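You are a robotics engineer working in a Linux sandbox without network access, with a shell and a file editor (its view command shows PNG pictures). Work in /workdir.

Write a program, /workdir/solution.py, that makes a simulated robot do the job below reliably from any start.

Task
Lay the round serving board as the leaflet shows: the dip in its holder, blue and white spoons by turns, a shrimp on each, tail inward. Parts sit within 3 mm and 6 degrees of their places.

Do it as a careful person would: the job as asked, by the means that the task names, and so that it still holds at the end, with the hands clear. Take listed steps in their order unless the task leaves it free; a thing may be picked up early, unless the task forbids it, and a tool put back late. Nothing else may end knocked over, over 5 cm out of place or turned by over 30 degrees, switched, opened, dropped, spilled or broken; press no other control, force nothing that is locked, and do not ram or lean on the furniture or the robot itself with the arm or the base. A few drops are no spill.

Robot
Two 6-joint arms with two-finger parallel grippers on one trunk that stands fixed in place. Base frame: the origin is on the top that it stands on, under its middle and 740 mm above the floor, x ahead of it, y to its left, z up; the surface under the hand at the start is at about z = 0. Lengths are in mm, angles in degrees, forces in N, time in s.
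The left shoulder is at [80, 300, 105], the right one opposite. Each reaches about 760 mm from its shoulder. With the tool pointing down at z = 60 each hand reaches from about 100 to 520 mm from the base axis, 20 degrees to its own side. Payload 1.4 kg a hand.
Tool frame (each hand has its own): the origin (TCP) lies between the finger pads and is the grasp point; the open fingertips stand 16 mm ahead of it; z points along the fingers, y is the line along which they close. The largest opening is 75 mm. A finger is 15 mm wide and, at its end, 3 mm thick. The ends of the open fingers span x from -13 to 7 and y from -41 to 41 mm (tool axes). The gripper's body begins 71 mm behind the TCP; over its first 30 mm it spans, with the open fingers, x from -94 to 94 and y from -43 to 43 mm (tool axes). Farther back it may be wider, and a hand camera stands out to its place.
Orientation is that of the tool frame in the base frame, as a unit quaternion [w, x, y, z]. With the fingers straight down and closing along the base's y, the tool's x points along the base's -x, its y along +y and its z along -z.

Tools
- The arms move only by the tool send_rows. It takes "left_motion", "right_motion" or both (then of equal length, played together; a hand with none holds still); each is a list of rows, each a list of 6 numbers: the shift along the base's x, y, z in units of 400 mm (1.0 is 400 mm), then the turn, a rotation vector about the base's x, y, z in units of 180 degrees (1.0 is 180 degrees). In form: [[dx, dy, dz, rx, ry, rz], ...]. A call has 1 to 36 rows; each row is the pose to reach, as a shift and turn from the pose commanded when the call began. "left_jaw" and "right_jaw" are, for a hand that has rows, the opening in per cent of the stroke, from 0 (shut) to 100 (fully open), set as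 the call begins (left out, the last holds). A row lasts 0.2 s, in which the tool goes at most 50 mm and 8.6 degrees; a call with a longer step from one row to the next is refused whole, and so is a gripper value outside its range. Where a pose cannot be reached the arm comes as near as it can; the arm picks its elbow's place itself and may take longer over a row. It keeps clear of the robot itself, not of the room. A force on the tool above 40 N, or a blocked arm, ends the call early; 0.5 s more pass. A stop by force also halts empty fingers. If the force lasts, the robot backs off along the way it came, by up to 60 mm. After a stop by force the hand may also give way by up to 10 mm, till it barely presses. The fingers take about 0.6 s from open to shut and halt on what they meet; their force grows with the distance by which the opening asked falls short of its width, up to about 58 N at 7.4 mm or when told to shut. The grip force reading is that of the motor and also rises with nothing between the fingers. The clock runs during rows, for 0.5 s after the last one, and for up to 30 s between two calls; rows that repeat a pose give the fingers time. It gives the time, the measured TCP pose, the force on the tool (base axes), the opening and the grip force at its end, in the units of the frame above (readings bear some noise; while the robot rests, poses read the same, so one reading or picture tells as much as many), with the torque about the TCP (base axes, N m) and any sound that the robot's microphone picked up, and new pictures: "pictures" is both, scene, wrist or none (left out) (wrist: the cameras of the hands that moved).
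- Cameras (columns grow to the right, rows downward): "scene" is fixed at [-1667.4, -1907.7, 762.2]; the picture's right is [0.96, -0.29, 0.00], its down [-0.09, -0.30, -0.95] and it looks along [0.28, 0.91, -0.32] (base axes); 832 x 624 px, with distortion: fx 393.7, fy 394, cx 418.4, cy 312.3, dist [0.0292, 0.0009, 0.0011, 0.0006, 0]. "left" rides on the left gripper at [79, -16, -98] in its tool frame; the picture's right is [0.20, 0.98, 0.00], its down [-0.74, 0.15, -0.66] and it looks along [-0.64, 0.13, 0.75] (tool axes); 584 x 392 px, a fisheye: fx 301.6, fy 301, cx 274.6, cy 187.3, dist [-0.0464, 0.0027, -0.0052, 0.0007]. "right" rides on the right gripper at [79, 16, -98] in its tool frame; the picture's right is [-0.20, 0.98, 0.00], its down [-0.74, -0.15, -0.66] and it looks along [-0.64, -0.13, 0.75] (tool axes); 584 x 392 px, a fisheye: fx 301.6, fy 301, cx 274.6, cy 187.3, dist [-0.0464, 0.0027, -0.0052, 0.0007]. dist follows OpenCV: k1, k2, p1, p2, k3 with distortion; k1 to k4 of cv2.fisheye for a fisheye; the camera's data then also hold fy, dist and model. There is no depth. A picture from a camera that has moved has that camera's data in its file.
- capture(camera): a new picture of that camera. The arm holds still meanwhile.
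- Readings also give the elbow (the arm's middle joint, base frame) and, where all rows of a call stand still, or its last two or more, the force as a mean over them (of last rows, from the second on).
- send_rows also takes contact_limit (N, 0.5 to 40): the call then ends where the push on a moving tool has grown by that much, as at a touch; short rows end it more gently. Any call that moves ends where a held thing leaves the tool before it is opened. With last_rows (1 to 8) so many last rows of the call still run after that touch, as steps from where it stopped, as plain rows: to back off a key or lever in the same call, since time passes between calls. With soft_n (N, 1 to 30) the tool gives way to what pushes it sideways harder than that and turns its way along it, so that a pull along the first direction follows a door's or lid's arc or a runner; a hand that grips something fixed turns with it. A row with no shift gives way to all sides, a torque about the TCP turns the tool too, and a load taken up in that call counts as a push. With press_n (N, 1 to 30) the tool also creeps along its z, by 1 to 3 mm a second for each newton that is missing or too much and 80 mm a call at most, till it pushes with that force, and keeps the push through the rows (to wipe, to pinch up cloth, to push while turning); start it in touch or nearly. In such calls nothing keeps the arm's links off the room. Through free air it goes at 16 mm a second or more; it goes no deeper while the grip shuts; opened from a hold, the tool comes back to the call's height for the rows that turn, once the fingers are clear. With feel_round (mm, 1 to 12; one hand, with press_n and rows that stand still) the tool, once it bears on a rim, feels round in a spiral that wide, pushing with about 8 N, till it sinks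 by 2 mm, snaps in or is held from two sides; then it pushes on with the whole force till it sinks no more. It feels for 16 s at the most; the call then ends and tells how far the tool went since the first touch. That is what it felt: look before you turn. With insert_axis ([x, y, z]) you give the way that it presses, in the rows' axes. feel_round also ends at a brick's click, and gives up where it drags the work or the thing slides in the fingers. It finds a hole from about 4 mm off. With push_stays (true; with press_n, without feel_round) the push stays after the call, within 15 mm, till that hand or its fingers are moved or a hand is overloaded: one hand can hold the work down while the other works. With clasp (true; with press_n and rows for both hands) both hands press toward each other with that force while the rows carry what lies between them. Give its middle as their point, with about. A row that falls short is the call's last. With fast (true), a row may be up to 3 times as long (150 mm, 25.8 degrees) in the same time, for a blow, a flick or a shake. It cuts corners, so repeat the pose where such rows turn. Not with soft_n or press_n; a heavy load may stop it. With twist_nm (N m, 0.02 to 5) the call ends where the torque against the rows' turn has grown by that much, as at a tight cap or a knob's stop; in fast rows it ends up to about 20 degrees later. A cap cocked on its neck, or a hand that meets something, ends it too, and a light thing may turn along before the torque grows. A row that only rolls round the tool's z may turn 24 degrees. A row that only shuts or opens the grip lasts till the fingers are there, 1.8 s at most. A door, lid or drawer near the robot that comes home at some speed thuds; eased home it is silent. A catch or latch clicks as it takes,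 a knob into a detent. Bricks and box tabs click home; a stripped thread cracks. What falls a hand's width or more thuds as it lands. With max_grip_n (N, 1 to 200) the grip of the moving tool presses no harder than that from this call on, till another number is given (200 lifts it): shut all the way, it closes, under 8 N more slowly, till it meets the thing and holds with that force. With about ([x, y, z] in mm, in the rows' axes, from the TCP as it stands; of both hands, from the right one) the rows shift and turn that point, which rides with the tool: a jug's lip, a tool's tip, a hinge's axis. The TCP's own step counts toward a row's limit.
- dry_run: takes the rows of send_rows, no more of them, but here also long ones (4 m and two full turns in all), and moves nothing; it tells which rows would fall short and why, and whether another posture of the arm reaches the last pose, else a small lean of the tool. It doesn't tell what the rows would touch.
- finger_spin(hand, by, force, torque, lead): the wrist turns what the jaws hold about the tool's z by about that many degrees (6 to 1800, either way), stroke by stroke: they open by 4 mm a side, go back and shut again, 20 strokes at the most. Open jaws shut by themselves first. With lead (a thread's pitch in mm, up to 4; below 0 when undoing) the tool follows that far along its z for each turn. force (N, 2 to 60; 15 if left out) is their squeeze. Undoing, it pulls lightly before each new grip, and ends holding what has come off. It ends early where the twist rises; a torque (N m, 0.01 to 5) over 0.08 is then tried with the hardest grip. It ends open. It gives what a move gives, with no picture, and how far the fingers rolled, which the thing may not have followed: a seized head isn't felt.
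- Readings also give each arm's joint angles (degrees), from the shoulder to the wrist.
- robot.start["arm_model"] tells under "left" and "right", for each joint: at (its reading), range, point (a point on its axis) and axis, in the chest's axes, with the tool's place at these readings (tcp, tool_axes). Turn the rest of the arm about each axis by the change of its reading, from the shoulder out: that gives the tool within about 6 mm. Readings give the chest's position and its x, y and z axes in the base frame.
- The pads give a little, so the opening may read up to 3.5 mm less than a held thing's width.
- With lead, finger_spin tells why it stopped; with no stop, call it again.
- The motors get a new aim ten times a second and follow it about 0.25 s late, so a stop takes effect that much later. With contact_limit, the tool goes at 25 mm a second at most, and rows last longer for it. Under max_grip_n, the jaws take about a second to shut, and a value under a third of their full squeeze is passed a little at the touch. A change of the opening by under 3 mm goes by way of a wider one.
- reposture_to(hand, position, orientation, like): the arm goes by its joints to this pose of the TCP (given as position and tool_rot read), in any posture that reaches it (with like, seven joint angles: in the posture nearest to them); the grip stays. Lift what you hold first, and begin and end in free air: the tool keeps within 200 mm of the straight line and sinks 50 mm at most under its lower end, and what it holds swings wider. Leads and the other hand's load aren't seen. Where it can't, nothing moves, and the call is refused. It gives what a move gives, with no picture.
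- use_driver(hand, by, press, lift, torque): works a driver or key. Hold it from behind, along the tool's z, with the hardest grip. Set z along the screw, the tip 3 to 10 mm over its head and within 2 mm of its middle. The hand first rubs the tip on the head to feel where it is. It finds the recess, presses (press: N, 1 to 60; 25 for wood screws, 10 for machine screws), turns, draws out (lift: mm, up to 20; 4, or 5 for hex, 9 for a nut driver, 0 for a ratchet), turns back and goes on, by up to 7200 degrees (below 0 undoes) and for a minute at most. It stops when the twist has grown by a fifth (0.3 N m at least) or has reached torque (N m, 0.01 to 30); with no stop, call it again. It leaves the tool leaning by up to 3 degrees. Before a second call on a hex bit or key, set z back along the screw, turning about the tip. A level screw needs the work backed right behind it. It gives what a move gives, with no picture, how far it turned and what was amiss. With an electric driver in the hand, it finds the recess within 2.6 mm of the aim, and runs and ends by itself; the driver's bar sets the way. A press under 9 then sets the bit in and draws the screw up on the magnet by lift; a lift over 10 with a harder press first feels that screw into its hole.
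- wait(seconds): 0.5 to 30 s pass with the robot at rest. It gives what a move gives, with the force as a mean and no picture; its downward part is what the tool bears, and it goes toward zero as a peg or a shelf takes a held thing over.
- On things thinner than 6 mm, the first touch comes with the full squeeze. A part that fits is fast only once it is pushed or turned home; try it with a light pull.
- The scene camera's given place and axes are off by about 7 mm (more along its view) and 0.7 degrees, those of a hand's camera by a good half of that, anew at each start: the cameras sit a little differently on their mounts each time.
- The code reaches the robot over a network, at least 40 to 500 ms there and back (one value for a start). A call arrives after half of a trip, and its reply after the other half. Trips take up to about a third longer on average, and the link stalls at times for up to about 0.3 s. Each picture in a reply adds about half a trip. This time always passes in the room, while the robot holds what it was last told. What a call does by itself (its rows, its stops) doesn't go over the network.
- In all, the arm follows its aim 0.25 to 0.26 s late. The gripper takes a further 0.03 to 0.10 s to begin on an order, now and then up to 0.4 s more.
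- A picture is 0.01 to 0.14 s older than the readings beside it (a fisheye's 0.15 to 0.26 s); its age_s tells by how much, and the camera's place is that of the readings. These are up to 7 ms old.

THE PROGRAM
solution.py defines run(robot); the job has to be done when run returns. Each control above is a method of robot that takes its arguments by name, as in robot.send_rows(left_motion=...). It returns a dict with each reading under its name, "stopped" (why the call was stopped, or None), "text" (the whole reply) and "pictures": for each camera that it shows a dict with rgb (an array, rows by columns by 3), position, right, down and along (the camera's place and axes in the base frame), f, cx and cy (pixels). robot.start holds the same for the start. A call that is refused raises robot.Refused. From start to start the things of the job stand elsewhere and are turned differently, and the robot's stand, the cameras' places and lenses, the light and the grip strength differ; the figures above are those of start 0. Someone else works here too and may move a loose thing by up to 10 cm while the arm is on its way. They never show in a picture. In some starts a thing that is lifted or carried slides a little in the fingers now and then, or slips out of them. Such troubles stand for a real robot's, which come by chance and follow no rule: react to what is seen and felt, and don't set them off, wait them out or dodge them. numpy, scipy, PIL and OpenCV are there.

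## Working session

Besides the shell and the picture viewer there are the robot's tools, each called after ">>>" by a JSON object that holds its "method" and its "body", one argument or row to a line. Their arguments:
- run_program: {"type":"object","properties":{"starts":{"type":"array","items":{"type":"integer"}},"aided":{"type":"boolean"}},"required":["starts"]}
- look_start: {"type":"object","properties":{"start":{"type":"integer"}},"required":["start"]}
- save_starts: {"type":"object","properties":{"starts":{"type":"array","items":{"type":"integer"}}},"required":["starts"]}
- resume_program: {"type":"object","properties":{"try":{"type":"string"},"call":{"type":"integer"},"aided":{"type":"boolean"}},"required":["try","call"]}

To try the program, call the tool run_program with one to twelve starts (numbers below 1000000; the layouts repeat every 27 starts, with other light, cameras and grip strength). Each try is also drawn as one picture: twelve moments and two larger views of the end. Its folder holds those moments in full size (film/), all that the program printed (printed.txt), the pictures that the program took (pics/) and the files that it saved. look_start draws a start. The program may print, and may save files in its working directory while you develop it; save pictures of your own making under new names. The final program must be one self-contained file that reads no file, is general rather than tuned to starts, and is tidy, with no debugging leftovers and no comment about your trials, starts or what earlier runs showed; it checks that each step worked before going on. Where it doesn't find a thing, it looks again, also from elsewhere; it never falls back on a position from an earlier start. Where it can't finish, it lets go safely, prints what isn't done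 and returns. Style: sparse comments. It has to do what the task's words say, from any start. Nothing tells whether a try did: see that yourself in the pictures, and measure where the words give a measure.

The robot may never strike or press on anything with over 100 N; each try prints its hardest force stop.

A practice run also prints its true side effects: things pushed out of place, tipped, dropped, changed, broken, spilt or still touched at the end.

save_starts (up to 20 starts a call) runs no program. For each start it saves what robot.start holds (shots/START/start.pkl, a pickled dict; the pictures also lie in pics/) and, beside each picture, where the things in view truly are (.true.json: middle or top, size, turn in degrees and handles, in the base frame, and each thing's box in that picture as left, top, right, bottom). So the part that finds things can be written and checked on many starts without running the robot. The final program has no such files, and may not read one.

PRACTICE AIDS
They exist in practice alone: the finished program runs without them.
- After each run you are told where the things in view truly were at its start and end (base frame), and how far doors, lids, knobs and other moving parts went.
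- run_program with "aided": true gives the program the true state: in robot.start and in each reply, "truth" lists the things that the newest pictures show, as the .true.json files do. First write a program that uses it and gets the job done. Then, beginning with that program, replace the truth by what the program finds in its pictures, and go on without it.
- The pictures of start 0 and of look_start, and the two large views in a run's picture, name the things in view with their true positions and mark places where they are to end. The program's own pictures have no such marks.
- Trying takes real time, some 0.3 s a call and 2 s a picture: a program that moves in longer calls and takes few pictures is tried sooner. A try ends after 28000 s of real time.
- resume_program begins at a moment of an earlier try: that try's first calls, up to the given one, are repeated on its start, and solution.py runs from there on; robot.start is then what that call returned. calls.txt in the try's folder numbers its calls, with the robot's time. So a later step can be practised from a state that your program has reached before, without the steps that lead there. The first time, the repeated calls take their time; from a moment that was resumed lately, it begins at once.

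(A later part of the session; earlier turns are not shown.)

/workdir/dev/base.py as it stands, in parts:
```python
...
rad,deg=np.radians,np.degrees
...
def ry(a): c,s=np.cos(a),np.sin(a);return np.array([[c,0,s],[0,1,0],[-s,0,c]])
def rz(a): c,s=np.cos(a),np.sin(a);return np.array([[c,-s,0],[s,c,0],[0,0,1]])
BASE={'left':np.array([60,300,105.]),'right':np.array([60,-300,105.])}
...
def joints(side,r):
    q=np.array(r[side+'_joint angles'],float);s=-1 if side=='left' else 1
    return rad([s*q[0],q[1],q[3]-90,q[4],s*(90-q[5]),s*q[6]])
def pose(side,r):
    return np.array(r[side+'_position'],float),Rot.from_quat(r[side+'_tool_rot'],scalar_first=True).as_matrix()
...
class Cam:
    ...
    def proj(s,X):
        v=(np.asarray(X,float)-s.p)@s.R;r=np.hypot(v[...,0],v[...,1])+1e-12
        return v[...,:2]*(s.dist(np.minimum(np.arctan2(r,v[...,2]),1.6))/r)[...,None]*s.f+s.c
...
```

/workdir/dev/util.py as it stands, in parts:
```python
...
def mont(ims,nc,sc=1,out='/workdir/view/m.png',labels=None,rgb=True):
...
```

>>> {"method": "run_program", "body": {
  "starts": [2,3,10],
  "aided": true
}}

```text
start 2: the program ran to its end; ended at 162 s after 52 calls; force stops 0; side effects: none; picture: runs/006_start2/film.png
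truly, at the start (base frame, mm): round serving board middle [317.0, -366.0, 12.0], turned -87.0 degrees; baked kataifi shrimp middle [173.0, -667.0, 18.0], turned -99.0 degrees; white tasting spoon middle [168.0, 64.0, 17.0], turned -147.0 degrees; baked kataifi shrimp middle [146.0, -767.0, 18.0], turned 16.0 degrees; blue tasting spoon middle [273.0, -110.0, 17.0], turned 99.0 degrees; baked kataifi shrimp middle [287.0, -746.0, 18.0], turned 179.0 degrees; white tasting spoon middle [298.0, 32.0, 17.0], turned -63.0 degrees; baked kataifi shrimp middle [239.0, -816.0, 18.0], turned -174.0 degrees; blue tasting spoon middle [371.0, -116.0, 17.0], turned 97.0 degrees; baked kataifi shrimp middle [429.0, -565.0, 14.0], turned -123.0 degrees; white tasting spoon middle [479.0, 31.0, 17.0], turned -81.0 degrees; baked kataifi shrimp middle [479.0, -721.0, 14.0], turned -62.0 degrees; copper dip holder middle [458.0, -102.0, 14.0], turned -161.0 degrees; pepper dip cup middle [65.0, -508.0, 21.0], turned 12.0 degrees; brass crank middle [367.0, 338.0, 17.0], turned -78.0 degrees; domed brass lid middle [240.0, 350.0, 12.0], turned -90.0 degrees
truly, at the end (base frame, mm): round serving board middle [317.0, -366.0, 12.0], turned -87.0 degrees; baked kataifi shrimp middle [173.0, -667.0, 18.0], turned -99.0 degrees; baked kataifi shrimp middle [146.0, -767.0, 18.0], turned 16.0 degrees; blue tasting spoon middle [273.0, -110.0, 17.0], turned 99.0 degrees; baked kataifi shrimp middle [287.0, -746.0, 18.0], turned 179.0 degrees; white tasting spoon middle [298.0, 32.0, 17.0], turned -63.0 degrees; baked kataifi shrimp middle [239.0, -816.0, 18.0], turned -174.0 degrees; blue tasting spoon middle [371.0, -116.0, 17.0], turned 97.0 degrees; baked kataifi shrimp middle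 [429.0, -565.0, 14.0], turned -123.0 degrees; white tasting spoon middle [479.0, 31.0, 17.0], turned -81.0 degrees; baked kataifi shrimp middle [479.0, -721.0, 14.0], turned -62.0 degrees; copper dip holder middle [458.0, -102.0, 14.0], turned -161.0 degrees; pepper dip cup middle [65.0, -508.0, 21.0], turned 12.0 degrees; brass crank middle [367.0, 338.0, 17.0], turned -78.0 degrees; domed brass lid middle [240.0, 350.0, 12.0], turned -90.0 degrees; brass barrel middle [300.0, 460.0, 50.0], turned -90.0 degrees

start 3: the program ran to its end; ended at 185 s after 53 calls; force stops 0; side effects: none; picture: runs/006_start3/film.png
truly, at the start (base frame, mm): round serving board middle [288.0, 236.0, 12.0], turned -95.0 degrees; blue tasting spoon middle [167.0, 519.0, 17.0], turned -105.0 degrees; baked kataifi shrimp middle [123.0, -50.0, 18.0], turned 12.0 degrees; white tasting spoon middle [162.0, 739.0, 17.0], turned 25.0 degrees; baked kataifi shrimp middle [162.0, -158.0, 18.0], turned 50.0 degrees; blue tasting spoon middle [263.0, 462.0, 17.0], turned 86.0 degrees; baked kataifi shrimp middle [239.0, -12.0, 18.0], turned -10.0 degrees; white tasting spoon middle [249.0, 600.0, 17.0], turned 88.0 degrees; baked kataifi shrimp middle [229.0, -121.0, 18.0], turned -62.0 degrees; blue tasting spoon middle [417.0, 478.0, 17.0], turned 113.0 degrees; baked kataifi shrimp middle [397.0, -77.0, 14.0], turned 123.0 degrees; white tasting spoon middle [343.0, 638.0, 17.0], turned -86.0 degrees; baked kataifi shrimp middle [505.0, -87.0, 14.0], turned 80.0 degrees; copper dip holder middle [579.0, 513.0, 14.0], turned -26.0 degrees; pepper dip cup middle [430.0, 50.0, 21.0], turned 1.0 degrees; leaflet middle [599.0, 230.0, 133.0], turned -90.0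 degrees
truly, at the end (base frame, mm): round serving board middle [288.0, 236.0, 12.0], turned -95.0 degrees; blue tasting spoon middle [167.0, 519.0, 17.0], turned -105.0 degrees; baked kataifi shrimp middle [123.0, -50.0, 18.0], turned 12.0 degrees; white tasting spoon middle [162.0, 739.0, 17.0], turned 25.0 degrees; baked kataifi shrimp middle [162.0, -158.0, 18.0], turned 50.0 degrees; blue tasting spoon middle [263.0, 462.0, 17.0], turned 86.0 degrees; baked kataifi shrimp middle [239.0, -12.0, 18.0], turned -10.0 degrees; white tasting spoon middle [249.0, 600.0, 17.0], turned 88.0 degrees; baked kataifi shrimp middle [229.0, -121.0, 18.0], turned -62.0 degrees; blue tasting spoon middle [417.0, 478.0, 17.0], turned 113.0 degrees; baked kataifi shrimp middle [397.0, -77.0, 14.0], turned 123.0 degrees; white tasting spoon middle [343.0, 638.0, 17.0], turned -86.0 degrees; baked kataifi shrimp middle [505.0, -87.0, 14.0], turned 80.0 degrees; copper dip holder middle [579.0, 513.0, 14.0], turned -26.0 degrees; pepper dip cup middle [430.0, 50.0, 21.0], turned 1.0 degrees; aluminium oven tray middle [209.0, -78.0, 6.0], turned -65.0 degrees

start 10: the program ran to its end; ended at 284 s after 74 calls; force stops 0; side effects: none; picture: runs/006_start10/film.png
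truly, at the start (base frame, mm): round serving board middle [292.0, 20.0, 12.0], turned 60.0 degrees; blue tasting spoon middle [202.0, 303.0, 17.0], turned 82.0 degrees; baked kataifi shrimp middle [211.0, -239.0, 18.0], turned -86.0 degrees; white tasting spoon middle [181.0, 539.0, 17.0], turned 164.0 degrees; baked kataifi shrimp middle [212.0, -335.0, 18.0], turned -95.0 degrees; blue tasting spoon middle [281.0, 305.0, 17.0], turned 94.0 degrees; baked kataifi shrimp middle [285.0, -230.0, 18.0], turned -124.0 degrees; white tasting spoon middle [302.0, 451.0, 17.0], turned 83.0 degrees; baked kataifi shrimp middle [268.0, -336.0, 18.0], turned -88.0 degrees; blue tasting spoon middle [361.0, 302.0, 17.0], turned 93.0 degrees; baked kataifi shrimp middle [428.0, -304.0, 14.0], turned 87.0 degrees; white tasting spoon middle [423.0, 478.0, 17.0], turned -6.0 degrees; baked kataifi shrimp middle [411.0, -431.0, 14.0], turned -15.0 degrees; copper dip holder middle [493.0, 347.0, 14.0], turned -66.0 degrees; pepper dip cup middle [531.0, -249.0, 21.0], turned 74.0 degrees; aluminium oven tray middle [270.0, -288.0, 6.0], turned -91.0 degrees
truly, at the end (base frame, mm): round serving board middle [292.0, 20.0, 12.0], turned 60.0 degrees; blue tasting spoon middle [202.0, 303.0, 17.0], turned 82.0 degrees; baked kataifi shrimp middle [211.0, -239.0, 18.0], turned -86.0 degrees; baked kataifi shrimp middle [212.0, -335.0, 18.0], turned -95.0 degrees; blue tasting spoon middle [281.0, 305.0, 17.0], turned 94.0 degrees; baked kataifi shrimp middle [285.0, -230.0, 18.0], turned -124.0 degrees; white tasting spoon middle [302.0, 451.0, 17.0], turned 83.0 degrees; baked kataifi shrimp middle [268.0, -336.0, 18.0], turned -88.0 degrees; blue tasting spoon middle [361.0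, 302.0, 17.0], turned 93.0 degrees; baked kataifi shrimp middle [428.0, -304.0, 14.0], turned 87.0 degrees; white tasting spoon middle [423.0, 478.0, 17.0], turned -6.0 degrees; baked kataifi shrimp middle [411.0, -431.0, 14.0], turned -15.0 degrees; pepper dip cup middle [531.0, -249.0, 21.0], turned 74.0 degrees; aluminium oven tray middle [270.0, -288.0, 6.0], turned -91.0 degrees; spacer sleeve middle [125.0, -730.0, 31.0], turned -90.0 degrees; domed brass lid middle [240.0, 750.0, 12.0], turned -90.0 degrees
```

```bash
cd /workdir/dev; cat > b1.py <<'E'
from base import *;from util import *
def board_pts(B,yaw,r=98,a=21,b=13,c=22,n=40):
    t=np.linspace(0,2*np.pi,n,endpoint=False);o=[]
    for k in range(6): o.append(np.stack([r+a*np.cos(t),b*np.sin(t),0*t],1)@rz(rad(yaw+60*k)).T+B)
    o.append(np.stack([c*np.cos(t),c*np.sin(t),0*t],1)+B);o.append(np.stack([135*np.cos(t),135*np.sin(t),0*t],1)+B)
    return o
if __name__=='__main__':
  ims=[]
  for s in (2,3,10):
    st,L=pickle.load(open(f'../runs/006_start{s}/log.pkl','rb'))
    b=[t for t in st['truth'] if 'board' in t['name']][0];B=np.array(b['centre'][:2]+[23.])
    for i in (3,20,40):
        side,a,r=L[i];pic=r['pictures'][side];im=pic['rgb'].copy();C=Cam(pic)
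        for P in board_pts(B,b['yaw']): cv2.polylines(im,[C.proj(P).astype(np.int32)],True,(0,255,0))
        ims.append(im)
  mont(ims,3,.9)
E
python3 b1.py
```

```text
(no output)
```

View /workdir/view/m.png

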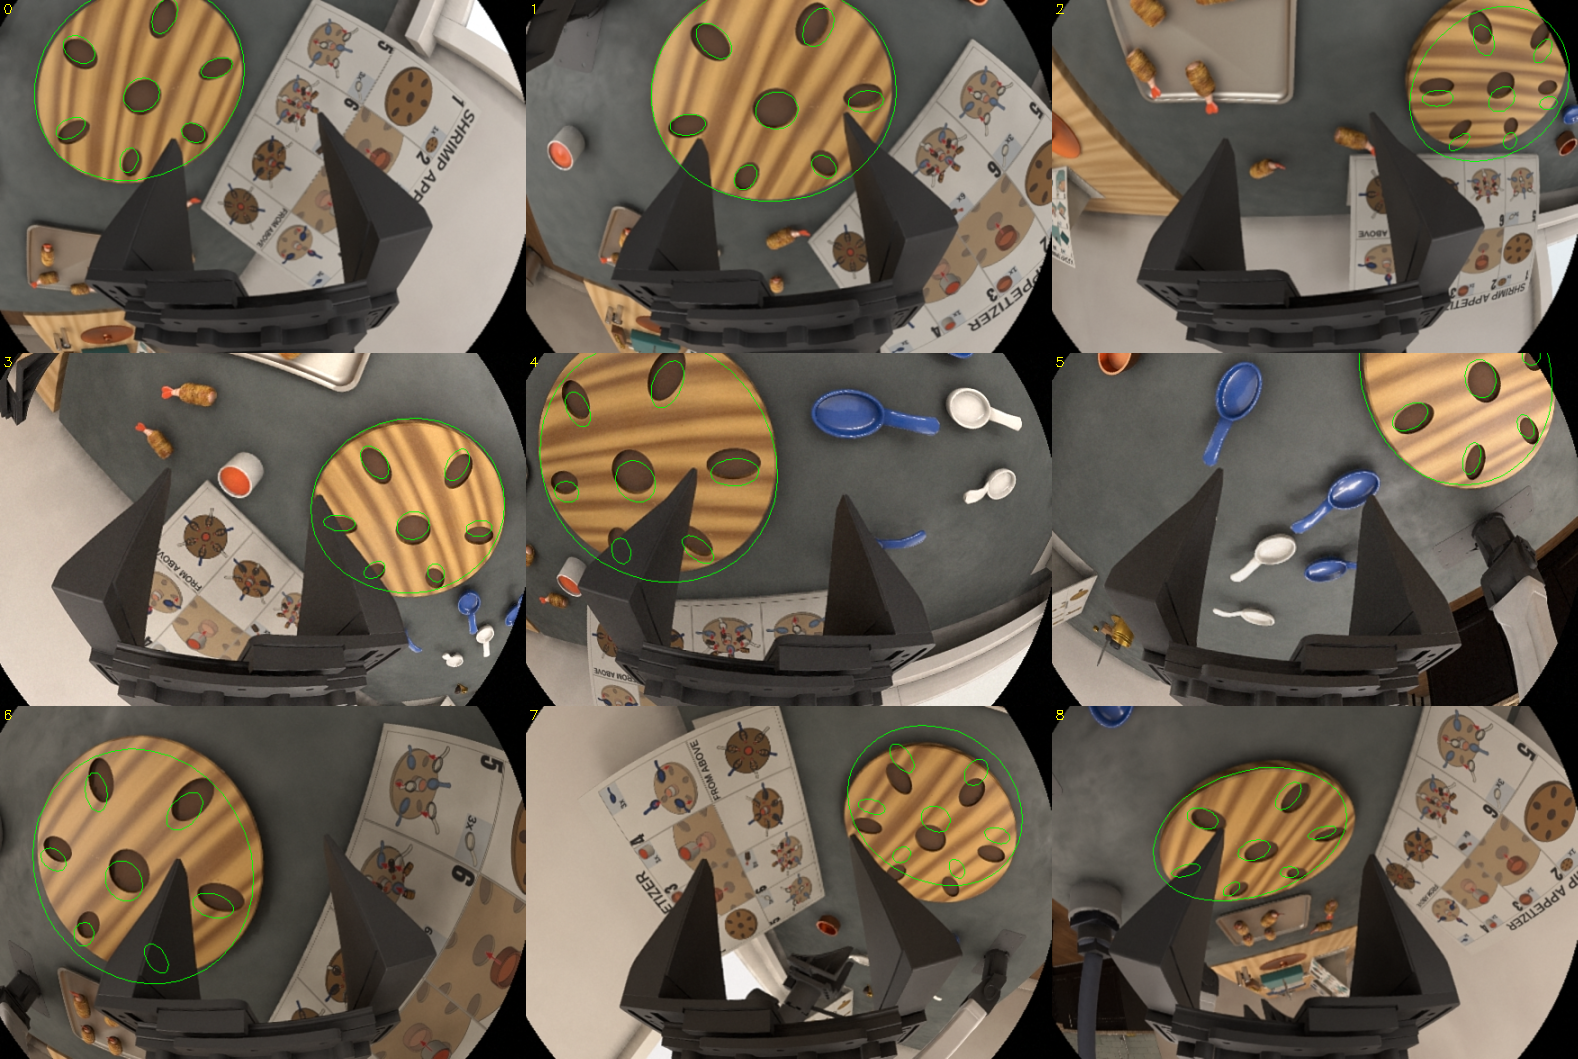

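```bash
cd /workdir/dev; cat > b2.py <<'E'
from base import *;from util import *
from scipy.optimize import least_squares
from scipy.ndimage import map_coordinates,gaussian_filter1d
def model(g,n=32):
    r,a,b,c,ro,zo=g
    t=np.linspace(0,2*np.pi,n,endpoint=False);P=[];N=[];K=[]
    for k in range(6):
        Q=rz(rad(60*k)).T
        P.append(np.stack([r+a*np.cos(t),b*np.sin(t),0*t],1)@Q);N.append(np.stack([b*np.cos(t),a*np.sin(t),0*t],1)@Q);K+=[k]*n
    u=np.stack([np.cos(t),np.sin(t),0*t],1);P.append(c*u);N.append(u);K+=[6]*n
    t=np.linspace(0,2*np.pi,120,endpoint=False);u=np.stack([np.cos(t),np.sin(t),0*t],1);P.append(ro*u+[0,0,zo]);N.append(-u);K+=[7]*120
    N=np.vstack(N);return np.vstack(P),N/np.linalg.norm(N,axis=1)[:,None],np.array(K)
def samp(im,uv): return map_coordinates(im,[uv[...,1],uv[...,0]],order=1,mode='constant')
def handmask(ims):
    g=np.stack([i.max(2) for i in ims]);m=(np.percentile(g,92,axis=0)<100).astype(np.uint8)
    return cv2.dilate(m,np.ones((7,7)))
def fit(pic,mask,B,yaw,g):
    C=Cam(pic);Q=rz(rad(yaw));C.p=Q.T@(C.p-B);C.R=Q.T@Rot.from_matrix(C.R).as_matrix()
    im=pic['rgb'].astype(np.float32);F=im[...,0]+im[...,1]*.6-1.3*im[...,2]
    P,N,K=model(g);free=(1-mask).astype(np.float32)
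    uv=C.proj(P);ui=C.proj(P+4*N);uo=C.proj(P-4*N);Fb=cv2.GaussianBlur(F,(0,0),1.5)
    d=np.stack(np.meshgrid(np.arange(-36,37,2),np.arange(-36,37,2)),-1).reshape(-1,1,2)
    sc=((samp(Fb,ui+d)-samp(Fb,uo+d))*samp(free,ui+d)*samp(free,uo+d)).sum(1);d=d[sc.argmax()]
    def mv(x): return Cam(pic,C.p+x[:3],Rot.from_rotvec(x[3:]/200).as_matrix()@C.R)
    ok=samp(free,uv+d)>.99
    C=mv(np.r_[0,0,0,least_squares(lambda x:(mv(np.r_[0,0,0,x]).proj(P)-uv-d)[ok].ravel(),np.zeros(3)).x])
    Fb=cv2.GaussianBlur(F,(0,0),.7)
    for W in (8,5,3,2.5):
        uv=C.proj(P);T=C.proj(P+.1*np.cross(N,[0,0,1]))-uv;n=np.stack([-T[:,1],T[:,0]],1);n/=np.linalg.norm(n,axis=1)[:,None]
        n*=np.sign(((C.proj(P+.1*N)-uv)*n).sum(1))[:,None]
        s=np.arange(-W-1,W+1.01,.25);S=uv[:,None]+n[:,None]*s[:,None]
        G=gaussian_filter1d(samp(Fb,S),2,axis=1,order=1)[:,4:-4]*4;j=G.argmax(1);ii=np.arange(len(j));jj=np.clip(j,1,G.shape[1]-2)
        ok=(samp(free,S).min(1)>.99)&(G.max(1)>6)&(j==jj)
        off=s[4:-4][jj]+.25*.5*(G[ii,jj-1]-G[ii,jj+1])/(G[ii,jj-1]-2*G[ii,jj]+G[ii,jj+1]-1e-9)
        wall=-((C.proj(P-[0,0,2.5])-uv)*n).sum(1)
        w=1/np.sqrt(1+(np.maximum(wall,0)*(4 if W<4 else .5))**2);ok&=~((K==7)&(wall>-.2))
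        E=uv+n*off[:,None]
        res=least_squares(lambda x:(((mv(x).proj(P)-E)*n).sum(1)*w)[ok],np.zeros(6),loss='cauchy',f_scale=W/8);C=mv(res.x)
    return C,dict(E=E,n=n,w=w,ok=ok,wall=wall,rms=1.48*np.median(abs(res.fun)),H=res.jac.T@res.jac)
if __name__=='__main__':
    import sys
    g=[98,23,14,23,135,0] if len(sys.argv)<2 else eval(sys.argv[1]);out=[]
    for s in (2,3,10):
        st,L=pickle.load(open(f'../runs/006_start{s}/log.pkl','rb'))
        b=[t for t in st['truth'] if 'board' in t['name']][0];B=np.array(b['centre'][:2]+[23.])
        for side in BASE:
            M=[l for l in L if l[0]==side][:-5]
            if not M: continue
            mask=handmask([l[2]['pictures'][side]['rgb'] for l in M])
            for _,a,r in M:
                pic=r['pictures'][side];C,d=fit(pic,mask,B,b['yaw'],g)
                d.update(s=s,side=side,C=C,cmd=a,q=joints(side,r),B=B,yaw=b['yaw'],pic={k:v for k,v in pic.items() if k!='rgb'},pose=pose(side,r));out.append(d)
            print(s,side,np.array([d['rms'] for d in out[-len(M):]]),[int(d['ok'].sum()) for d in out[-len(M):]])
    pickle.dump(out,open('b2.pkl','wb'))
    from scipy.sparse import lil_matrix
    use=[d for d in out if d['rms']<.45 and d['ok'].sum()>120][::2]
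    def f(x):
        P,N,K=model(np.r_[x[:4],135,x[4]]);o=[]
        for i,d in enumerate(use):
            y=x[11+6*i:17+6*i];C=Cam(d['pic'],d['C'].p+y[:3],Rot.from_rotvec(y[3:]/200).as_matrix()@d['C'].R)
            C.f=C.f+x[5:7];C.c=C.c+x[7:9];C.k=C.k+[x[9]/100,x[10]/100,0,0]
            o.append((((C.proj(P)-d['E'])*d['n']).sum(1)*d['w'])[d['ok']])
        return np.concatenate(o)
    x=np.r_[g[:4],g[5],np.zeros(6+6*len(use))];ns=np.cumsum([0]+[d['ok'].sum() for d in use])
    for it in range(8):
        r0=f(x);J=np.zeros((len(r0),len(x)))
        for k in range(11): e=x.copy();e[k]+=1e-4;J[:,k]=(f(e)-r0)/1e-4
        for k in range(6):
            e=x.copy();e[11+k::6]+=1e-4;c=(f(e)-r0)/1e-4
            for i in range(len(use)): J[ns[i]:ns[i+1],11+6*i+k]=c[ns[i]:ns[i+1]]
        w=1/(1+(r0/.3)**2);x-=np.linalg.solve(J.T@(J*w[:,None]),J.T@(r0*w))
    print(x[:11],1.48*np.median(abs(r0)))
E
time python3 b2.py
```

```text
2 right [0.15 0.15 0.25 0.27 0.39 0.25 0.19 0.23 0.35 0.24 0.23 0.15 0.3  0.18 0.1  0.33 0.29 0.2  0.15 0.3  0.31 0.34 0.13 0.24 0.27 0.26 0.25 0.17 0.29 0.17 0.29 0.26 0.15 0.1  0.33 0.11 0.24 0.27 0.3
 0.26 0.16 0.21 0.17 0.34 0.15] [182, 246, 289, 294, 217, 214, 248, 205, 260, 236, 262, 164, 213, 242, 227, 241, 240, 198, 220, 253, 301, 299, 244, 215, 234, 210, 244, 247, 225, 215, 291, 266, 172, 239, 236, 249, 225, 255, 242, 262, 267, 260, 250, 219, 186]
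3 left [0.33 0.33 0.43 0.25 0.23 0.18 0.41 0.4  0.2  0.41 0.35 0.26 0.31 0.32 0.36 0.36 0.3  0.29 0.31 0.29 0.33 0.28 0.34 0.29 0.35 0.18 0.31 0.36 0.35 0.33 0.3  0.21 0.34 0.17 0.3  0.44 0.29 0.28 0.27
 0.46 0.31 0.26 0.29 0.34 0.31] [174, 224, 241, 225, 235, 174, 264, 209, 223, 224, 255, 240, 210, 241, 266, 230, 247, 191, 232, 245, 245, 307, 279, 226, 235, 249, 258, 270, 226, 195, 202, 139, 258, 178, 252, 243, 243, 236, 246, 224, 181, 175, 205, 228, 283]
10 left [0.22 0.2  0.21 0.36 0.37 0.19 0.19 0.23 0.3  0.22 0.3  0.22 0.18 0.13 0.31 0.3  0.16 0.21 0.31 0.19 0.28 0.32 0.15 0.25 0.33 0.31 0.21 0.29 0.23 0.22] [254, 231, 262, 251, 250, 243, 173, 242, 258, 246, 222, 220, 250, 215, 265, 219, 231, 277, 289, 204, 251, 266, 259, 256, 308, 300, 259, 245, 230, 225]
10 right [0.15 0.15 0.11 0.34 0.15 0.15 0.29 0.23 0.26 0.24 0.11 0.27 0.28 0.31 0.13 0.18 0.19 0.13 0.26 0.32 0.24 0.19 0.22 0.44 0.24 0.28 0.34 0.12 0.29 0.16] [232, 207, 230, 270, 274, 196, 205, 224, 269, 282, 262, 264, 256, 299, 266, 253, 282, 195, 260, 241, 252, 291, 289, 277, 235, 205, 328, 232, 293, 195]
[98.24 23.4  14.52 23.54 -1.16 -1.04 -1.2   0.96 -0.53 -0.02  0.02] 0.09829845607715232
real	0m30.035s
user	0m31.105s
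sys	0m0.743s
```

```bash
cd /workdir/dev; python3 b2.py "[98.24,23.4,14.52,23.54,135,-1.2]" | tail -1; cat > b3.py <<'E'
from b2 import *
out=pickle.load(open('b2.pkl','rb'))
g=[98.24,23.4,14.52,23.54,135,-1.2]
for key in sorted({(d['s'],d['side']) for d in out}):
    use=[d for d in out if (d['s'],d['side'])==key]
    def cam(x,i):
        d=use[i];y=x[11+6*i:17+6*i];C=Cam(d['pic'],d['C'].p+y[:3],Rot.from_rotvec(y[3:]/200).as_matrix()@d['C'].R)
        C.f=C.f+x[5:7];C.c=C.c+x[7:9];C.k=C.k+[x[9]/100,x[10]/100,0,0];return C
    def f(x):
        P,N,K=model(np.r_[x[:4],135,x[4]]);o=[]
        for i,d in enumerate(use):
            o.append((((cam(x,i).proj(P)-d['E'])*d['n']).sum(1)*d['w'])[d['ok']])
        return np.concatenate(o)
    x=np.r_[g[:4],g[5],np.zeros(6+6*len(use))];ns=np.cumsum([0]+[d['ok'].sum() for d in use])
    for it in range(8):
        r0=f(x);J=np.zeros((len(r0),len(x)))
        for k in range(11): e=x.copy();e[k]+=1e-4;J[:,k]=(f(e)-r0)/1e-4
        for k in range(6):
            e=x.copy();e[11+k::6]+=1e-4;c=(f(e)-r0)/1e-4
            for i in range(len(use)): J[ns[i]:ns[i+1],11+6*i+k]=c[ns[i]:ns[i+1]]
        w=1/(1+(r0/.3)**2);H=J.T@(J*w[:,None]);x-=np.linalg.solve(H,J.T@(r0*w))
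    print(key,x[:11],1.48*np.median(abs(r0)));print('     +-',.1*np.sqrt(np.diag(np.linalg.inv(H)))[:11])
    for i,d in enumerate(use): d['C2']=cam(x,i)
pickle.dump(out,open('b3.pkl','wb'))
E
python3 b3.py
cat > b4.py <<'E'
from b2 import *
out=pickle.load(open('b3.pkl','rb'))
for key in sorted({(d['s'],d['side']) for d in out})[::3]:
    use=[d for d in out if (d['s'],d['side'])==key];print(key)
    for d in use[:22]:
        Q=rz(rad(d['yaw']));pc=Q@d['C2'].p+d['B'];Rc=Q@d['C2'].R;C0=Cam(d['pic']);p,R=d['pose']
        dR=Rc@C0.R.T;pt=pc+dR@(p-C0.p);Z=rz(-d['q'][0])
        print(np.round(deg(d['q'])),deg(d['q']-d['cmd']).round(1),(Z@(pt-p)).round(1),(R.T@deg(Rot.from_matrix(dR).as_rotvec())).round(1))
E
python3 b4.py
```

```text
[98.24 23.4  14.53 23.54 -1.15 -1.13 -1.46  0.97 -0.95 -0.02  0.03] 0.10026203332815375
(2, 'right') [98.19 23.33 14.47 23.5  -1.03 -1.18 -1.43  0.66 -1.48 -0.04  0.02] 0.09980750527567757
     +- [0.01 0.   0.   0.01 0.02 0.09 0.11 0.07 0.13 0.02 0.02]
(3, 'left') [98.19 23.5  14.59 23.6  -1.38 -0.82 -1.16  0.98 -0.95 -0.12  0.06] 0.08956360965940312
     +- [0.01 0.   0.   0.   0.02 0.09 0.11 0.06 0.12 0.02 0.01]
(10, 'left') [98.28 23.38 14.51 23.51 -1.03 -1.39 -1.65  1.6  -1.1  -0.11  0.13] 0.09733797907819697
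     +- [0.01 0.01 0.01 0.01 0.02 0.11 0.13 0.09 0.17 0.03 0.02]
(10, 'right') [98.4  23.41 14.55 23.57 -0.9  -1.67 -2.18  1.12 -0.82  0.09 -0.02] 0.0992135998899985
     +- [0.01 0.01 0.01 0.01 0.02 0.13 0.16 0.1  0.18 0.03 0.02]
(2, 'right')
[ 46.   6. -18.  84. -10.  33.] [-0.1  0.3  1.2 -0.8  0.5 -0.3] [-3.   4.2  2.7] [-0.2  0.3  1.5]
[-74.   1.  19.  66.  32. -62.] [-0.   0.5 -0.3  0.3 -0.4  0.3] [0.8 1.2 1.6] [-1.4 -1.9  2.6]
[ 22. -11.  17.  78. -11.   9.] [-0.2 -0.1  1.1 -0.6  0.5 -0.2] [-0.8  1.3  2.6] [-0.9  0.1  2.1]
[-15. -15.   6.  75.  14.  39.] [-0.1 -0.   1.   0.4 -0.3 -0.7] [-1.1 -3.4  5.6] [-1.5  0.8  1.9]
[ 19.  -9.  39.  56. -29. -92.] [-0.3 -0.4 -0.3  0.3  0.6  0.5] [-5.5  1.8 -0.4] [ 0.3 -0.5  2.4]
[-51.  -0.  17.  79.   7. -50.] [ 0.3 -0.3  0.6 -0.6 -0.4 -0.2] [3.8 3.  0.9] [-1.2 -1.5  1.8]
[-39.  -2.   3.  68.  -3. -64.] [-0.4  0.5  0.8  0.3  0.7  0.5] [-1.4  0.3 -1.1] [-0.8 -1.6  2.8]
[ 15.  10.   3.  70. -22.  24.] [-0.1 -0.6 -0.2 -0.2  0.4 -0.2] [-0.4  0.3  3.2] [-1.2  0.4  2.2]
[-64. -19.  33.  46.  26.  92.] [ 0.5  0.2 -0.3 -0.  -0.8 -0.1] [ 2.1 -5.8  2.1] [0.1 2.6 2.9]
[  2. -17.  32.  64. -31.  82.] [-0.4 -0.4  0.5 -0.7  0.5  0. ] [-0.2 -1.4  3.4] [-0.3  1.6  2.5]
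[  5.   5. -11.  74.  -4.  44.] [-0.4 -1.   1.6 -1.2 -0.1  0.1] [-1.6 -2.2  5.7] [-1.   0.5  2.1]
[ 30. -19.   3.  78.   3. 100.] [-0.7  0.4 -0.6 -0.2 -0.  -0.9] [-6.5 -2.2  3.1] [-0.5  0.6  1.6]
[ 10. -29.  29.  58. -17. -70.] [ 0.2  0.1 -0.3  0.5  0.5  0.3] [-4.6  4.  -0.8] [ 0.1 -1.   2. ]
[-46.   2.  11.  61.  13. -71.] [ 0.3 -0.8  1.4 -1.1 -0.4  0.6] [-1.3  1.3  1.2] [-0.4 -1.7  2.5]
[ -53.   47.  -60.   87.   20. -100.] [-0.   0.5 -1.3  0.6 -0.3  0.1] [-1.7 -0.8 -0.7] [ 0.6 -2.   2.6]
[-11.   8.   7.  81.  10. -44.] [-0.6  0.7 -0.3  0.1  0.6 -0.6] [1.7 0.4 3.8] [-0.6 -1.2  2.1]
[-9.  0. 18. 72.  6. 52.] [-0.2  0.4 -0.2  0.1  0.2 -0.4] [ 3.2 -3.9  4.3] [-1.1  1.2  2.1]
[-71.   2.  16.  71.  12. -23.] [ 0.1 -0.3 -0.2  0.7 -0.4  0.3] [3.9 2.6 0.5] [-2.4 -0.4  2.3]
[ 24.  17. -15.  78. -32.  51.] [ 0.2 -0.8  1.  -0.2  0.6  0.1] [-1.3  1.2  4.1] [-0.8  0.7  2. ]
[-10.  -8.  27.  66.  -3.  53.] [ 0.1  0.1 -0.1  0.3 -0.5 -0.2] [ 1.9 -2.1  4.3] [-1.1  1.3  2. ]
[-16.  -4.   7.  86.   3.  37.] [-0.3 -1.   1.1 -0.3 -0.2  0.1] [ 2.9 -1.7  4.3] [-1.5  0.8  1.9]
[-27.   1. -14.  85.  20.  50.] [ 0.1 -0.4  0.9 -0.3 -0.4 -0.5] [ 1.  -6.   6.4] [-1.5  1.3  2. ]
(10, 'right')
[  9.  -7.  19.  71.  25. -45.] [-0.3  0.4 -0.   0.2 -0.3  0.2] [-4.5 -7.9 -5.2] [-1.5  3.   0.7]
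[ 22. -11.  17.  78. -11.   8.] [-0.5  0.2  0.8 -0.8  0.6 -0.9] [-7.5 -7.5 -1.2] [ 1.3  3.  -1.1]
[-22. -16.  -6.  80.  11. -53.] [-0.2  0.3  0.6 -0.3 -0.2 -0.1] [-3.2 -2.6 -9.9] [-2.3  2.3  0.3]
[ 39.  49. -55.  83.  21. 103.] [-0.  -0.5 -0.1 -0.7 -0.5 -0.3] [-5.3 -4.  -9.2] [ 2.3 -1.9  0.3]
[ 16.   4.  -4.  66.   2. -40.] [ 0.2  0.5 -0.4  0.6  0.4  0.2] [-4.4 -6.  -6.8] [-1.6  3.1 -0.7]
[ 16.  10.  -4.  64.   5. -63.] [-0.3 -0.7  0.4  0.6 -0.3  0.2] [-3.7 -8.7 -6.8] [-2.4  2.4 -0.2]
[25.  5.  6. 63. 24. 35.] [-0.1  0.7 -0.7  0.5 -0.4 -0.3] [-6.5 -5.4 -7.2] [2.5 1.8 0.6]
[ 42.   6. -12.  80. -12. -84.] [-0.3  0.1  0.3 -0.2  0.5 -0. ] [ -4.2 -11.3  -4.3] [-3.1  1.8 -1.3]
[ 49.  36. -53.  84.  15. -98.] [-0.  -1.8  3.1 -2.3 -0.7  0.6] [ -4.1 -12.  -10. ] [-3.6  1.2  0.2]
[42. -5. -4. 82. -1. -2.] [ 0.2  0.5 -0.   0.1  0.4 -0.3] [-8.9 -8.4 -5.9] [ 0.8  3.3 -1.1]
[-10.   7.   8.  81.   9. -43.] [ 0.3 -0.6  0.  -0.2 -0.5  0.6] [-2.1 -2.5 -1. ] [-1.5  2.9 -0.5]
[40. -6.  9. 78.  6. 42.] [-0.6  0.4 -0.2  0.3  0.4 -1. ] [-9.  -8.2 -5.3] [ 2.9  1.7 -0.4]
[56.  7. 11. 43.  6. 18.] [-0.5 -0.9  0.2  0.4 -0.   0.2] [-11.3 -11.4 -11.1] [ 2.1  3.1 -0.5]
[ 51.  20. -12.  79.   6. -98.] [ 0.2 -0.6  0.9 -0.7  0.1  0.4] [ -5.6 -11.1  -4.9] [-3.6  1.3 -0.6]
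[ -14.  -30.   20.   75.   10. -112.] [ 0.3  0.5 -1.1  0.9 -0.5  0.3] [ 1.7 -2.1 -9.4] [-3.2 -0.5 -0.3]
[  19.   -9.   20.   65.   20. -112.] [-0.2 -0.6  0.6  0.4 -0.6  0.5] [-0.8 -8.6 -8.1] [-3.4  0.1  0.3]
[ 53. -20.   9.  67.   3. -14.] [-0.5  0.3  0.7 -0.5  0.7 -0.7] [ -9.3 -11.4 -10.8] [ 0.1  3.6 -0.7]
[-60. -20.  34.  76.   9. -76.] [ 0.8  0.4 -0.3 -0.6 -0.7  0.6] [-5.8  6.1 -5.5] [-3.2  1.4 -0.5]
[ 50. -19.  15.  60.  -1. -78.] [ 0.2  0.1  0.7  0.3 -0.2  0.7] [ -5.5 -12.4 -10. ] [-3.2  1.9 -0.8]
[ 56.  24. -18.  70.  -6.   4.] [-0.2 -0.4  0.2 -0.4  0.4 -0.5] [-11.5 -11.5  -5.4] [ 1.4  3.5 -1.1]
[ 45.  -0. -12.  72. -19. -47.] [ 0.1  0.2 -0.5  0.4  0.5  0.6] [-5.7 -9.2 -6.6] [-1.5  2.7 -1.9]
[ 36. -11.  -4.  72. -19. -27.] [ 0.4  0.7 -0.7  0.5 -0.2 -0.5] [-6.1 -8.3 -6.9] [-0.6  3.  -1.9]
```

```bash
cd /workdir/dev; cat > b5.py <<'E'
from b2 import *
out=pickle.load(open('b3.pkl','rb'))
def axes(side,a):
    o=[];R=rz(a[0]);p=BASE[side].copy();o.append((p,R[:,2]));p=p+R@[20,0,0];o.append((p,R[:,1]))
    R=R@ry(a[1]);p=p+R@[0,0,264];o.append((p,R[:,1]))
    R=R@ry(a[2]);p=p+R@[245,0,60];o.append((p,R[:,1]))
    R=R@ry(a[3]);p=p+R@[74,0,0];o.append((p,R[:,2]))
    R=R@rz(a[4]);o.append((p,R[:,0]));return o
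def feats(d):
    a=d['q'];p,R=d['pose'];ax=axes(d['side'],a)
    tw=lambda o,w:np.r_[np.cross(w,p-o)*rad(1),w]
    J=np.array([tw(o,w) for o,w in ax]).T
    C0=Cam(d['pic'])
    ms=[(1.4,(ax[1][0]+ax[2][0])/2,1),(1,(ax[2][0]+ax[3][0])/2,2),(.45,(ax[3][0]+ax[4][0])/2,3),(.4,ax[4][0],4),(.7,p-R@[40,0,100],5)]
    tau=np.array([sum(np.cross(c-o,[0,0,-9.8e-3*m])@w for m,c,k in ms if k>=j) for j,(o,w) in enumerate(ax)])
    F={'off':J,'mount':np.array([np.r_[R[:,k],0,0,0] for k in range(3)]+[tw(C0.p,R[:,k]) for k in range(2)]).T,
       'base':np.array([np.r_[np.eye(3)[k],0,0,0] for k in range(3)]).T,'tilt':np.array([tw(ax[0][0],np.eye(3)[k]) for k in range(2)]).T,
       'grav':(J*tau)[:,1:5],'scale':J*a,'sin':J*np.sin(a),'cos':J*np.cos(a),'s2':np.c_[J*np.sin(2*a),J*np.cos(2*a)],'dir':J*d['dir'],'lag':J*deg(d['q']-d['cmd']),'gs':(J*np.tanh(tau/.1))[:,1:]}
    Q=rz(rad(d['yaw']));pc=Q@d['C2'].p+d['B'];Rc=Q@d['C2'].R
    dR=Rc@C0.R.T;pt=pc+dR@(p-C0.p)
    return F,np.r_[pt-p,deg(Rot.from_matrix(dR).as_rotvec())],tau
W=np.r_[1,1,1,3,3,3.]
if __name__=='__main__':
  for names in (['off','mount'],['off','mount','base'],['off','mount','base','tilt'],['off','mount','base','grav'],['off','mount','base','gs'],['off','mount','base','scale'],['off','mount','base','dir'],['off','mount','base','lag'],['off','mount','base','sin','cos'],['off','mount','base','grav','gs','dir'],['off','mount','base','grav','gs','dir','sin','cos']):
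    print(names)
    for key in sorted({(d['s'],d['side']) for d in out}):
        use=[d for d in out if (d['s'],d['side'])==key]
        for i,d in enumerate(use): d['dir']=np.sign(d['q']-use[i-1]['q'])
        D=[feats(d) for d in use[1:]]
        A=np.vstack([np.hstack([F[n] for n in names])*W[:,None] for F,y,_ in D]);y=np.concatenate([y*W for F,y,_ in D])
        x=np.linalg.solve(A.T@A+.02*np.eye(A.shape[1]),A.T@y);r=(y-A@x).reshape(-1,6)/W
        print('  ',key,r.std(0),x[14:] if 14<len(x)<30 else x if len(x)==14 else '')
E
python3 b5.py
```

```text
['off', 'mount']
   (2, 'right') [1.83 1.39 2.45 0.52 0.37 0.2 ] 
   (3, 'left') [1.78 2.27 1.9  0.29 0.21 0.18] 
   (10, 'left') [1.31 1.95 1.3  0.25 0.16 0.19] 
   (10, 'right') [2.4  3.12 1.73 0.41 0.19 0.17] 
['off', 'mount', 'base']
   (2, 'right') [0.87 0.97 2.29 0.5  0.31 0.2 ] [-0.3   0.08 -0.44  0.39  1.62  1.97 -2.84  0.6  -5.15 -0.1  -0.05 -2.18 -4.77 -4.74]
   (3, 'left') [0.99 0.97 1.07 0.29 0.22 0.17] [-0.25 -0.32  0.12 -1.64 -0.48 -1.48 -2.65  3.2  -2.56 -0.02  0.06 -7.16  2.66 -2.49]
   (10, 'left') [0.7  0.86 0.98 0.16 0.18 0.19] [ 0.38  0.02 -0.12  2.17 -1.47  1.06 -0.24  1.47 -0.12 -0.42  0.13  7.47  0.54 -4.22]
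   (10, 'right') [0.9  0.88 0.72 0.28 0.18 0.17] [ 0.6   0.05  0.2   2.93 -1.3  -0.26  2.95 -1.45 -2.33 -0.21  0.08 10.88 -0.76 -4.71]
['off', 'mount', 'base', 'tilt']
   (2, 'right') [0.45 0.61 0.43 0.15 0.15 0.13] [ 0.09 -1.51]
   (3, 'left') [0.7  0.67 0.52 0.19 0.14 0.16] [-0.09 -0.99]
   (10, 'left') [0.63 0.68 0.39 0.16 0.11 0.16] [ 0.66 -0.1 ]
   (10, 'right') [0.72 0.77 0.57 0.11 0.12 0.17] [ 0.03 -0.75]
['off', 'mount', 'base', 'grav']
   (2, 'right') [0.91 0.95 2.12 0.47 0.25 0.2 ] [ 0.04  0.48 -0.27 -3.14]
   (3, 'left') [1.01 0.94 1.02 0.27 0.22 0.18] [-0.   -0.27  0.2  -0.93]
   (10, 'left') [0.7  0.84 0.97 0.15 0.18 0.19] [0.01 0.04 0.11 1.35]
   (10, 'right') [0.88 0.9  0.69 0.28 0.18 0.17] [ 0.01 -0.01  0.16  0.09]
['off', 'mount', 'base', 'gs']
   (2, 'right') [0.89 1.   2.19 0.46 0.27 0.19] [ 0.1  -0.1   0.01 -0.57  1.49]
   (3, 'left') [0.99 0.96 1.06 0.27 0.2  0.16] [-0.15  0.1   0.05 -0.08  1.79]
   (10, 'left') [0.67 0.86 0.96 0.14 0.16 0.18] [-0.01 -0.07  0.13  0.19  1.13]
   (10, 'right') [0.85 0.88 0.72 0.27 0.17 0.17] [ 0.01  0.15  0.19 -0.02  1.08]
['off', 'mount', 'base', 'scale']
   (2, 'right') [0.88 0.91 2.18 0.47 0.25 0.17] [ 0.24  0.24 -0.16 -0.28  1.48 -0.03]
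   (3, 'left') [0.96 0.93 1.02 0.28 0.21 0.17] [ 0.15 -0.05 -0.27 -0.14  0.41 -0.1 ]
   (10, 'left') [0.71 0.77 0.93 0.14 0.15 0.17] [-0.38 -0.06 -0.   -0.32 -0.83 -0.08]
   (10, 'right') [0.85 0.88 0.71 0.27 0.16 0.18] [-0.17  0.03  0.01 -0.26 -0.09 -0.1 ]
['off', 'mount', 'base', 'dir']
   (2, 'right') [0.91 0.92 2.19 0.49 0.31 0.18] [-0.07  0.07  0.08 -0.03  0.13 -0.1 ]
   (3, 'left') [0.96 0.78 1.05 0.29 0.22 0.12] [-0.12  0.03 -0.01 -0.01 -0.03 -0.12]
   (10, 'left') [0.5  0.45 0.92 0.14 0.14 0.11] [-0.18  0.    0.04 -0.02 -0.13 -0.07]
   (10, 'right') [0.78 0.52 0.7  0.28 0.18 0.12] [-0.15  0.01 -0.01  0.01 -0.01 -0.09]
['off', 'mount', 'base', 'lag']
   (2, 'right') [0.89 0.96 2.19 0.47 0.3  0.19] [-0.   -0.03 -0.13 -0.01 -0.5   0.24]
   (3, 'left') [0.97 0.85 1.03 0.28 0.23 0.12] [ 0.38 -0.04  0.05  0.02 -0.01  0.35]
   (10, 'left') [0.53 0.73 0.9  0.13 0.13 0.13] [ 0.49  0.01 -0.07  0.07  0.22  0.18]
   (10, 'right') [0.73 0.54 0.7  0.28 0.17 0.12] [ 0.53 -0.02 -0.01 -0.03 -0.01  0.18]
['off', 'mount', 'base', 'sin', 'cos']
   (2, 'right') [0.79 0.96 2.11 0.45 0.26 0.17] [ 0.01  0.01 -0.05  0.54  1.53 -0.09  0.38 -1.99  0.81  0.48 -0.18 -0.19]
   (3, 'left') [0.75 0.85 0.9  0.25 0.2  0.17] [ 0.08 -0.18 -0.37  0.36  0.22 -0.16 -0.89  0.76 -1.42  0.18  2.32  0.05]
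   (10, 'left') [0.72 0.75 0.91 0.14 0.14 0.17] [-0.53  0.01  0.01  1.41 -0.94 -0.13  0.1   0.42  0.04  0.91  0.87  0.  ]
   (10, 'right') [0.88 0.87 0.64 0.27 0.16 0.17] [-0.27 -0.05  0.05 -0.91 -0.07 -0.17 -0.26 -0.23 -0.31  0.    0.17  0.12]
['off', 'mount', 'base', 'grav', 'gs', 'dir']
   (2, 'right') [0.91 0.95 2.06 0.46 0.26 0.19] [ 0.04  0.47 -0.4  -2.18  0.01 -1.45  0.06 -0.19  0.97 -0.06  0.02  0.09 -0.01 -0.04 -0.07]
   (3, 'left') [0.94 0.74 1.01 0.25 0.19 0.14] [-0.04 -0.21 -0.02 -3.63  0.01  0.59  0.08  0.42  1.37 -0.12  0.05 -0.01 -0.01 -0.08 -0.07]
   (10, 'left') [0.46 0.44 0.9  0.13 0.13 0.1 ] [-0.01 -0.   -0.15 -1.67  0.12 -0.17  0.17  0.4   0.47 -0.18  0.01  0.03 -0.03 -0.09 -0.06]
   (10, 'right') [0.71 0.53 0.69 0.27 0.16 0.12] [-0.   -0.01 -0.02  1.32  0.03  0.18  0.23 -0.23  0.77 -0.15  0.02 -0.    0.02 -0.03 -0.05]
['off', 'mount', 'base', 'grav', 'gs', 'dir', 'sin', 'cos']
   (2, 'right') [0.71 0.87 1.97 0.44 0.26 0.15] 
   (3, 'left') [0.65 0.67 0.87 0.24 0.19 0.12] 
   (10, 'left') [0.46 0.37 0.86 0.12 0.12 0.1 ] 
   (10, 'right') [0.65 0.48 0.6  0.26 0.15 0.11] 
```

```bash
cd /workdir/dev; cat > b6.py <<'E'
from b5 import *
B0=['off','mount','base','tilt']
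for ex in ([],['dir'],['dir','grav'],['dir','gs'],['dir','scale'],['dir','lag'],['dir','gs','grav','sin','cos']):
    names=B0+ex;print(names)
    for key in sorted({(d['s'],d['side']) for d in out}):
        use=[d for d in out if (d['s'],d['side'])==key]
        for i,d in enumerate(use): d['dir']=np.sign(d['q']-use[i-1]['q'])
        D=[feats(d) for d in use[1:]]
        A=np.vstack([np.hstack([F[n] for n in names])*W[:,None] for F,y,_ in D]);y=np.concatenate([y*W for F,y,_ in D])
        x=np.linalg.solve(A.T@A+.02*np.eye(A.shape[1]),A.T@y);r=(y-A@x).reshape(-1,6)/W
        print('  ',key,r.std(0),x[16:] if 16<len(x)<30 else x if len(x)==16 else '')
E
python3 b6.py
```

```text
['off', 'mount', 'base', 'tilt']
   (2, 'right') [0.45 0.61 0.43 0.15 0.15 0.13] [-0.2   0.72  0.17  0.09  1.18  1.9  -3.2   0.7  -5.96  0.08  0.28  0.08 -4.15 -5.06  0.09 -1.51]
   (3, 'left') [0.7  0.67 0.52 0.19 0.14 0.16] [-0.24  0.23  0.39 -1.6  -0.56 -1.47 -2.9   3.35 -2.36  0.04  0.14 -5.7   2.59 -2.79 -0.09 -0.99]
   (10, 'left') [0.63 0.68 0.39 0.16 0.11 0.16] [ 0.42 -0.2  -0.25  2.2  -1.97  0.9   0.02  1.4  -0.43 -0.4   0.11  8.45  2.17 -4.58  0.66 -0.1 ]
   (10, 'right') [0.72 0.77 0.57 0.11 0.12 0.17] [ 0.51  0.46  0.25  3.   -1.01 -0.21  2.73 -1.51 -1.61 -0.27  0.18 11.8  -1.31 -4.72  0.03 -0.75]
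['off', 'mount', 'base', 'tilt', 'dir']
   (2, 'right') [0.45 0.41 0.39 0.13 0.13 0.12] [-0.1  -0.   -0.   -0.04 -0.05 -0.08]
   (3, 'left') [0.62 0.42 0.48 0.17 0.13 0.1 ] [-0.13  0.01 -0.01 -0.04 -0.07 -0.09]
   (10, 'left') [0.33 0.3  0.33 0.14 0.08 0.11] [-0.16 -0.05 -0.01 -0.03 -0.1  -0.07]
   (10, 'right') [0.58 0.27 0.47 0.1  0.12 0.11] [-0.16  0.02  0.01 -0.01 -0.06 -0.06]
['off', 'mount', 'base', 'tilt', 'dir', 'grav']
   (2, 'right') [0.42 0.39 0.32 0.11 0.14 0.11] [-0.1  -0.03 -0.   -0.04 -0.05 -0.08  0.03  0.13  0.16  0.57]
   (3, 'left') [0.62 0.39 0.48 0.16 0.13 0.09] [-0.13  0.01 -0.   -0.04 -0.05 -0.09  0.    0.01  0.23  0.76]
   (10, 'left') [0.31 0.27 0.31 0.12 0.09 0.1 ] [-0.16 -0.04 -0.02 -0.03 -0.08 -0.07 -0.    0.04  0.23  0.89]
   (10, 'right') [0.52 0.28 0.41 0.09 0.12 0.11] [-0.16 -0.    0.01 -0.   -0.06 -0.06  0.03  0.07  0.23  0.48]
['off', 'mount', 'base', 'tilt', 'dir', 'gs']
   (2, 'right') [0.39 0.38 0.4  0.11 0.14 0.12] [-0.1   0.    0.   -0.05 -0.04 -0.07  0.42  0.04  0.11  0.1   0.46]
   (3, 'left') [0.6  0.37 0.49 0.16 0.12 0.08] [-0.13  0.01 -0.01 -0.04 -0.05 -0.07  0.18  0.1   0.09  0.12  0.68]
   (10, 'left') [0.27 0.28 0.33 0.11 0.08 0.09] [-0.16 -0.04 -0.02 -0.04 -0.07 -0.05  0.11 -0.17  0.13  0.15  0.55]
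   (10, 'right') [0.48 0.29 0.46 0.08 0.1  0.11] [-0.16  0.03  0.02 -0.   -0.05 -0.04  0.28  0.08  0.23  0.05  0.55]
['off', 'mount', 'base', 'tilt', 'dir', 'scale']
   (2, 'right') [0.35 0.35 0.32 0.12 0.12 0.06] [-0.14 -0.04 -0.01 -0.02 -0.06 -0.05  0.2   0.25 -0.06 -0.64 -0.19 -0.02]
   (3, 'left') [0.54 0.37 0.48 0.15 0.13 0.07] [-0.16  0.02  0.   -0.04 -0.05 -0.05  0.2  -0.03 -0.17 -0.45 -0.26 -0.04]
   (10, 'left') [0.3  0.26 0.29 0.11 0.09 0.08] [-0.17 -0.04 -0.01 -0.01 -0.09 -0.04  0.15 -0.03 -0.09 -0.54 -0.32 -0.03]
   (10, 'right') [0.53 0.26 0.41 0.1  0.1  0.12] [-0.15 -0.01  0.    0.01 -0.06 -0.03 -0.03  0.17  0.03 -0.44 -0.21 -0.04]
['off', 'mount', 'base', 'tilt', 'dir', 'lag']
   (2, 'right') [0.44 0.41 0.36 0.13 0.13 0.12] [-0.1   0.03 -0.02 -0.04 -0.05 -0.06  0.    0.09 -0.02  0.02  0.02  0.05]
   (3, 'left') [0.58 0.41 0.47 0.17 0.13 0.08] [-0.1   0.02 -0.02 -0.05  0.07 -0.05  0.16  0.01 -0.02 -0.03  0.36  0.11]
   (10, 'left') [0.33 0.3  0.32 0.13 0.07 0.1 ] [-0.14 -0.01 -0.   -0.02 -0.06 -0.08  0.1   0.07  0.03  0.04  0.09 -0.04]
   (10, 'right') [0.52 0.26 0.47 0.1  0.11 0.1 ] [-0.09  0.04  0.01  0.   -0.01 -0.05  0.28  0.03 -0.01  0.03  0.13  0.03]
['off', 'mount', 'base', 'tilt', 'dir', 'gs', 'grav', 'sin', 'cos']
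   (2, 'right') [0.32 0.31 0.3  0.11 0.11 0.06] 
   (3, 'left') [0.44 0.37 0.41 0.14 0.14 0.07] 
   (10, 'left') [0.25 0.25 0.29 0.1  0.08 0.07] 
   (10, 'right') [0.41 0.27 0.37 0.08 0.08 0.09] 
```

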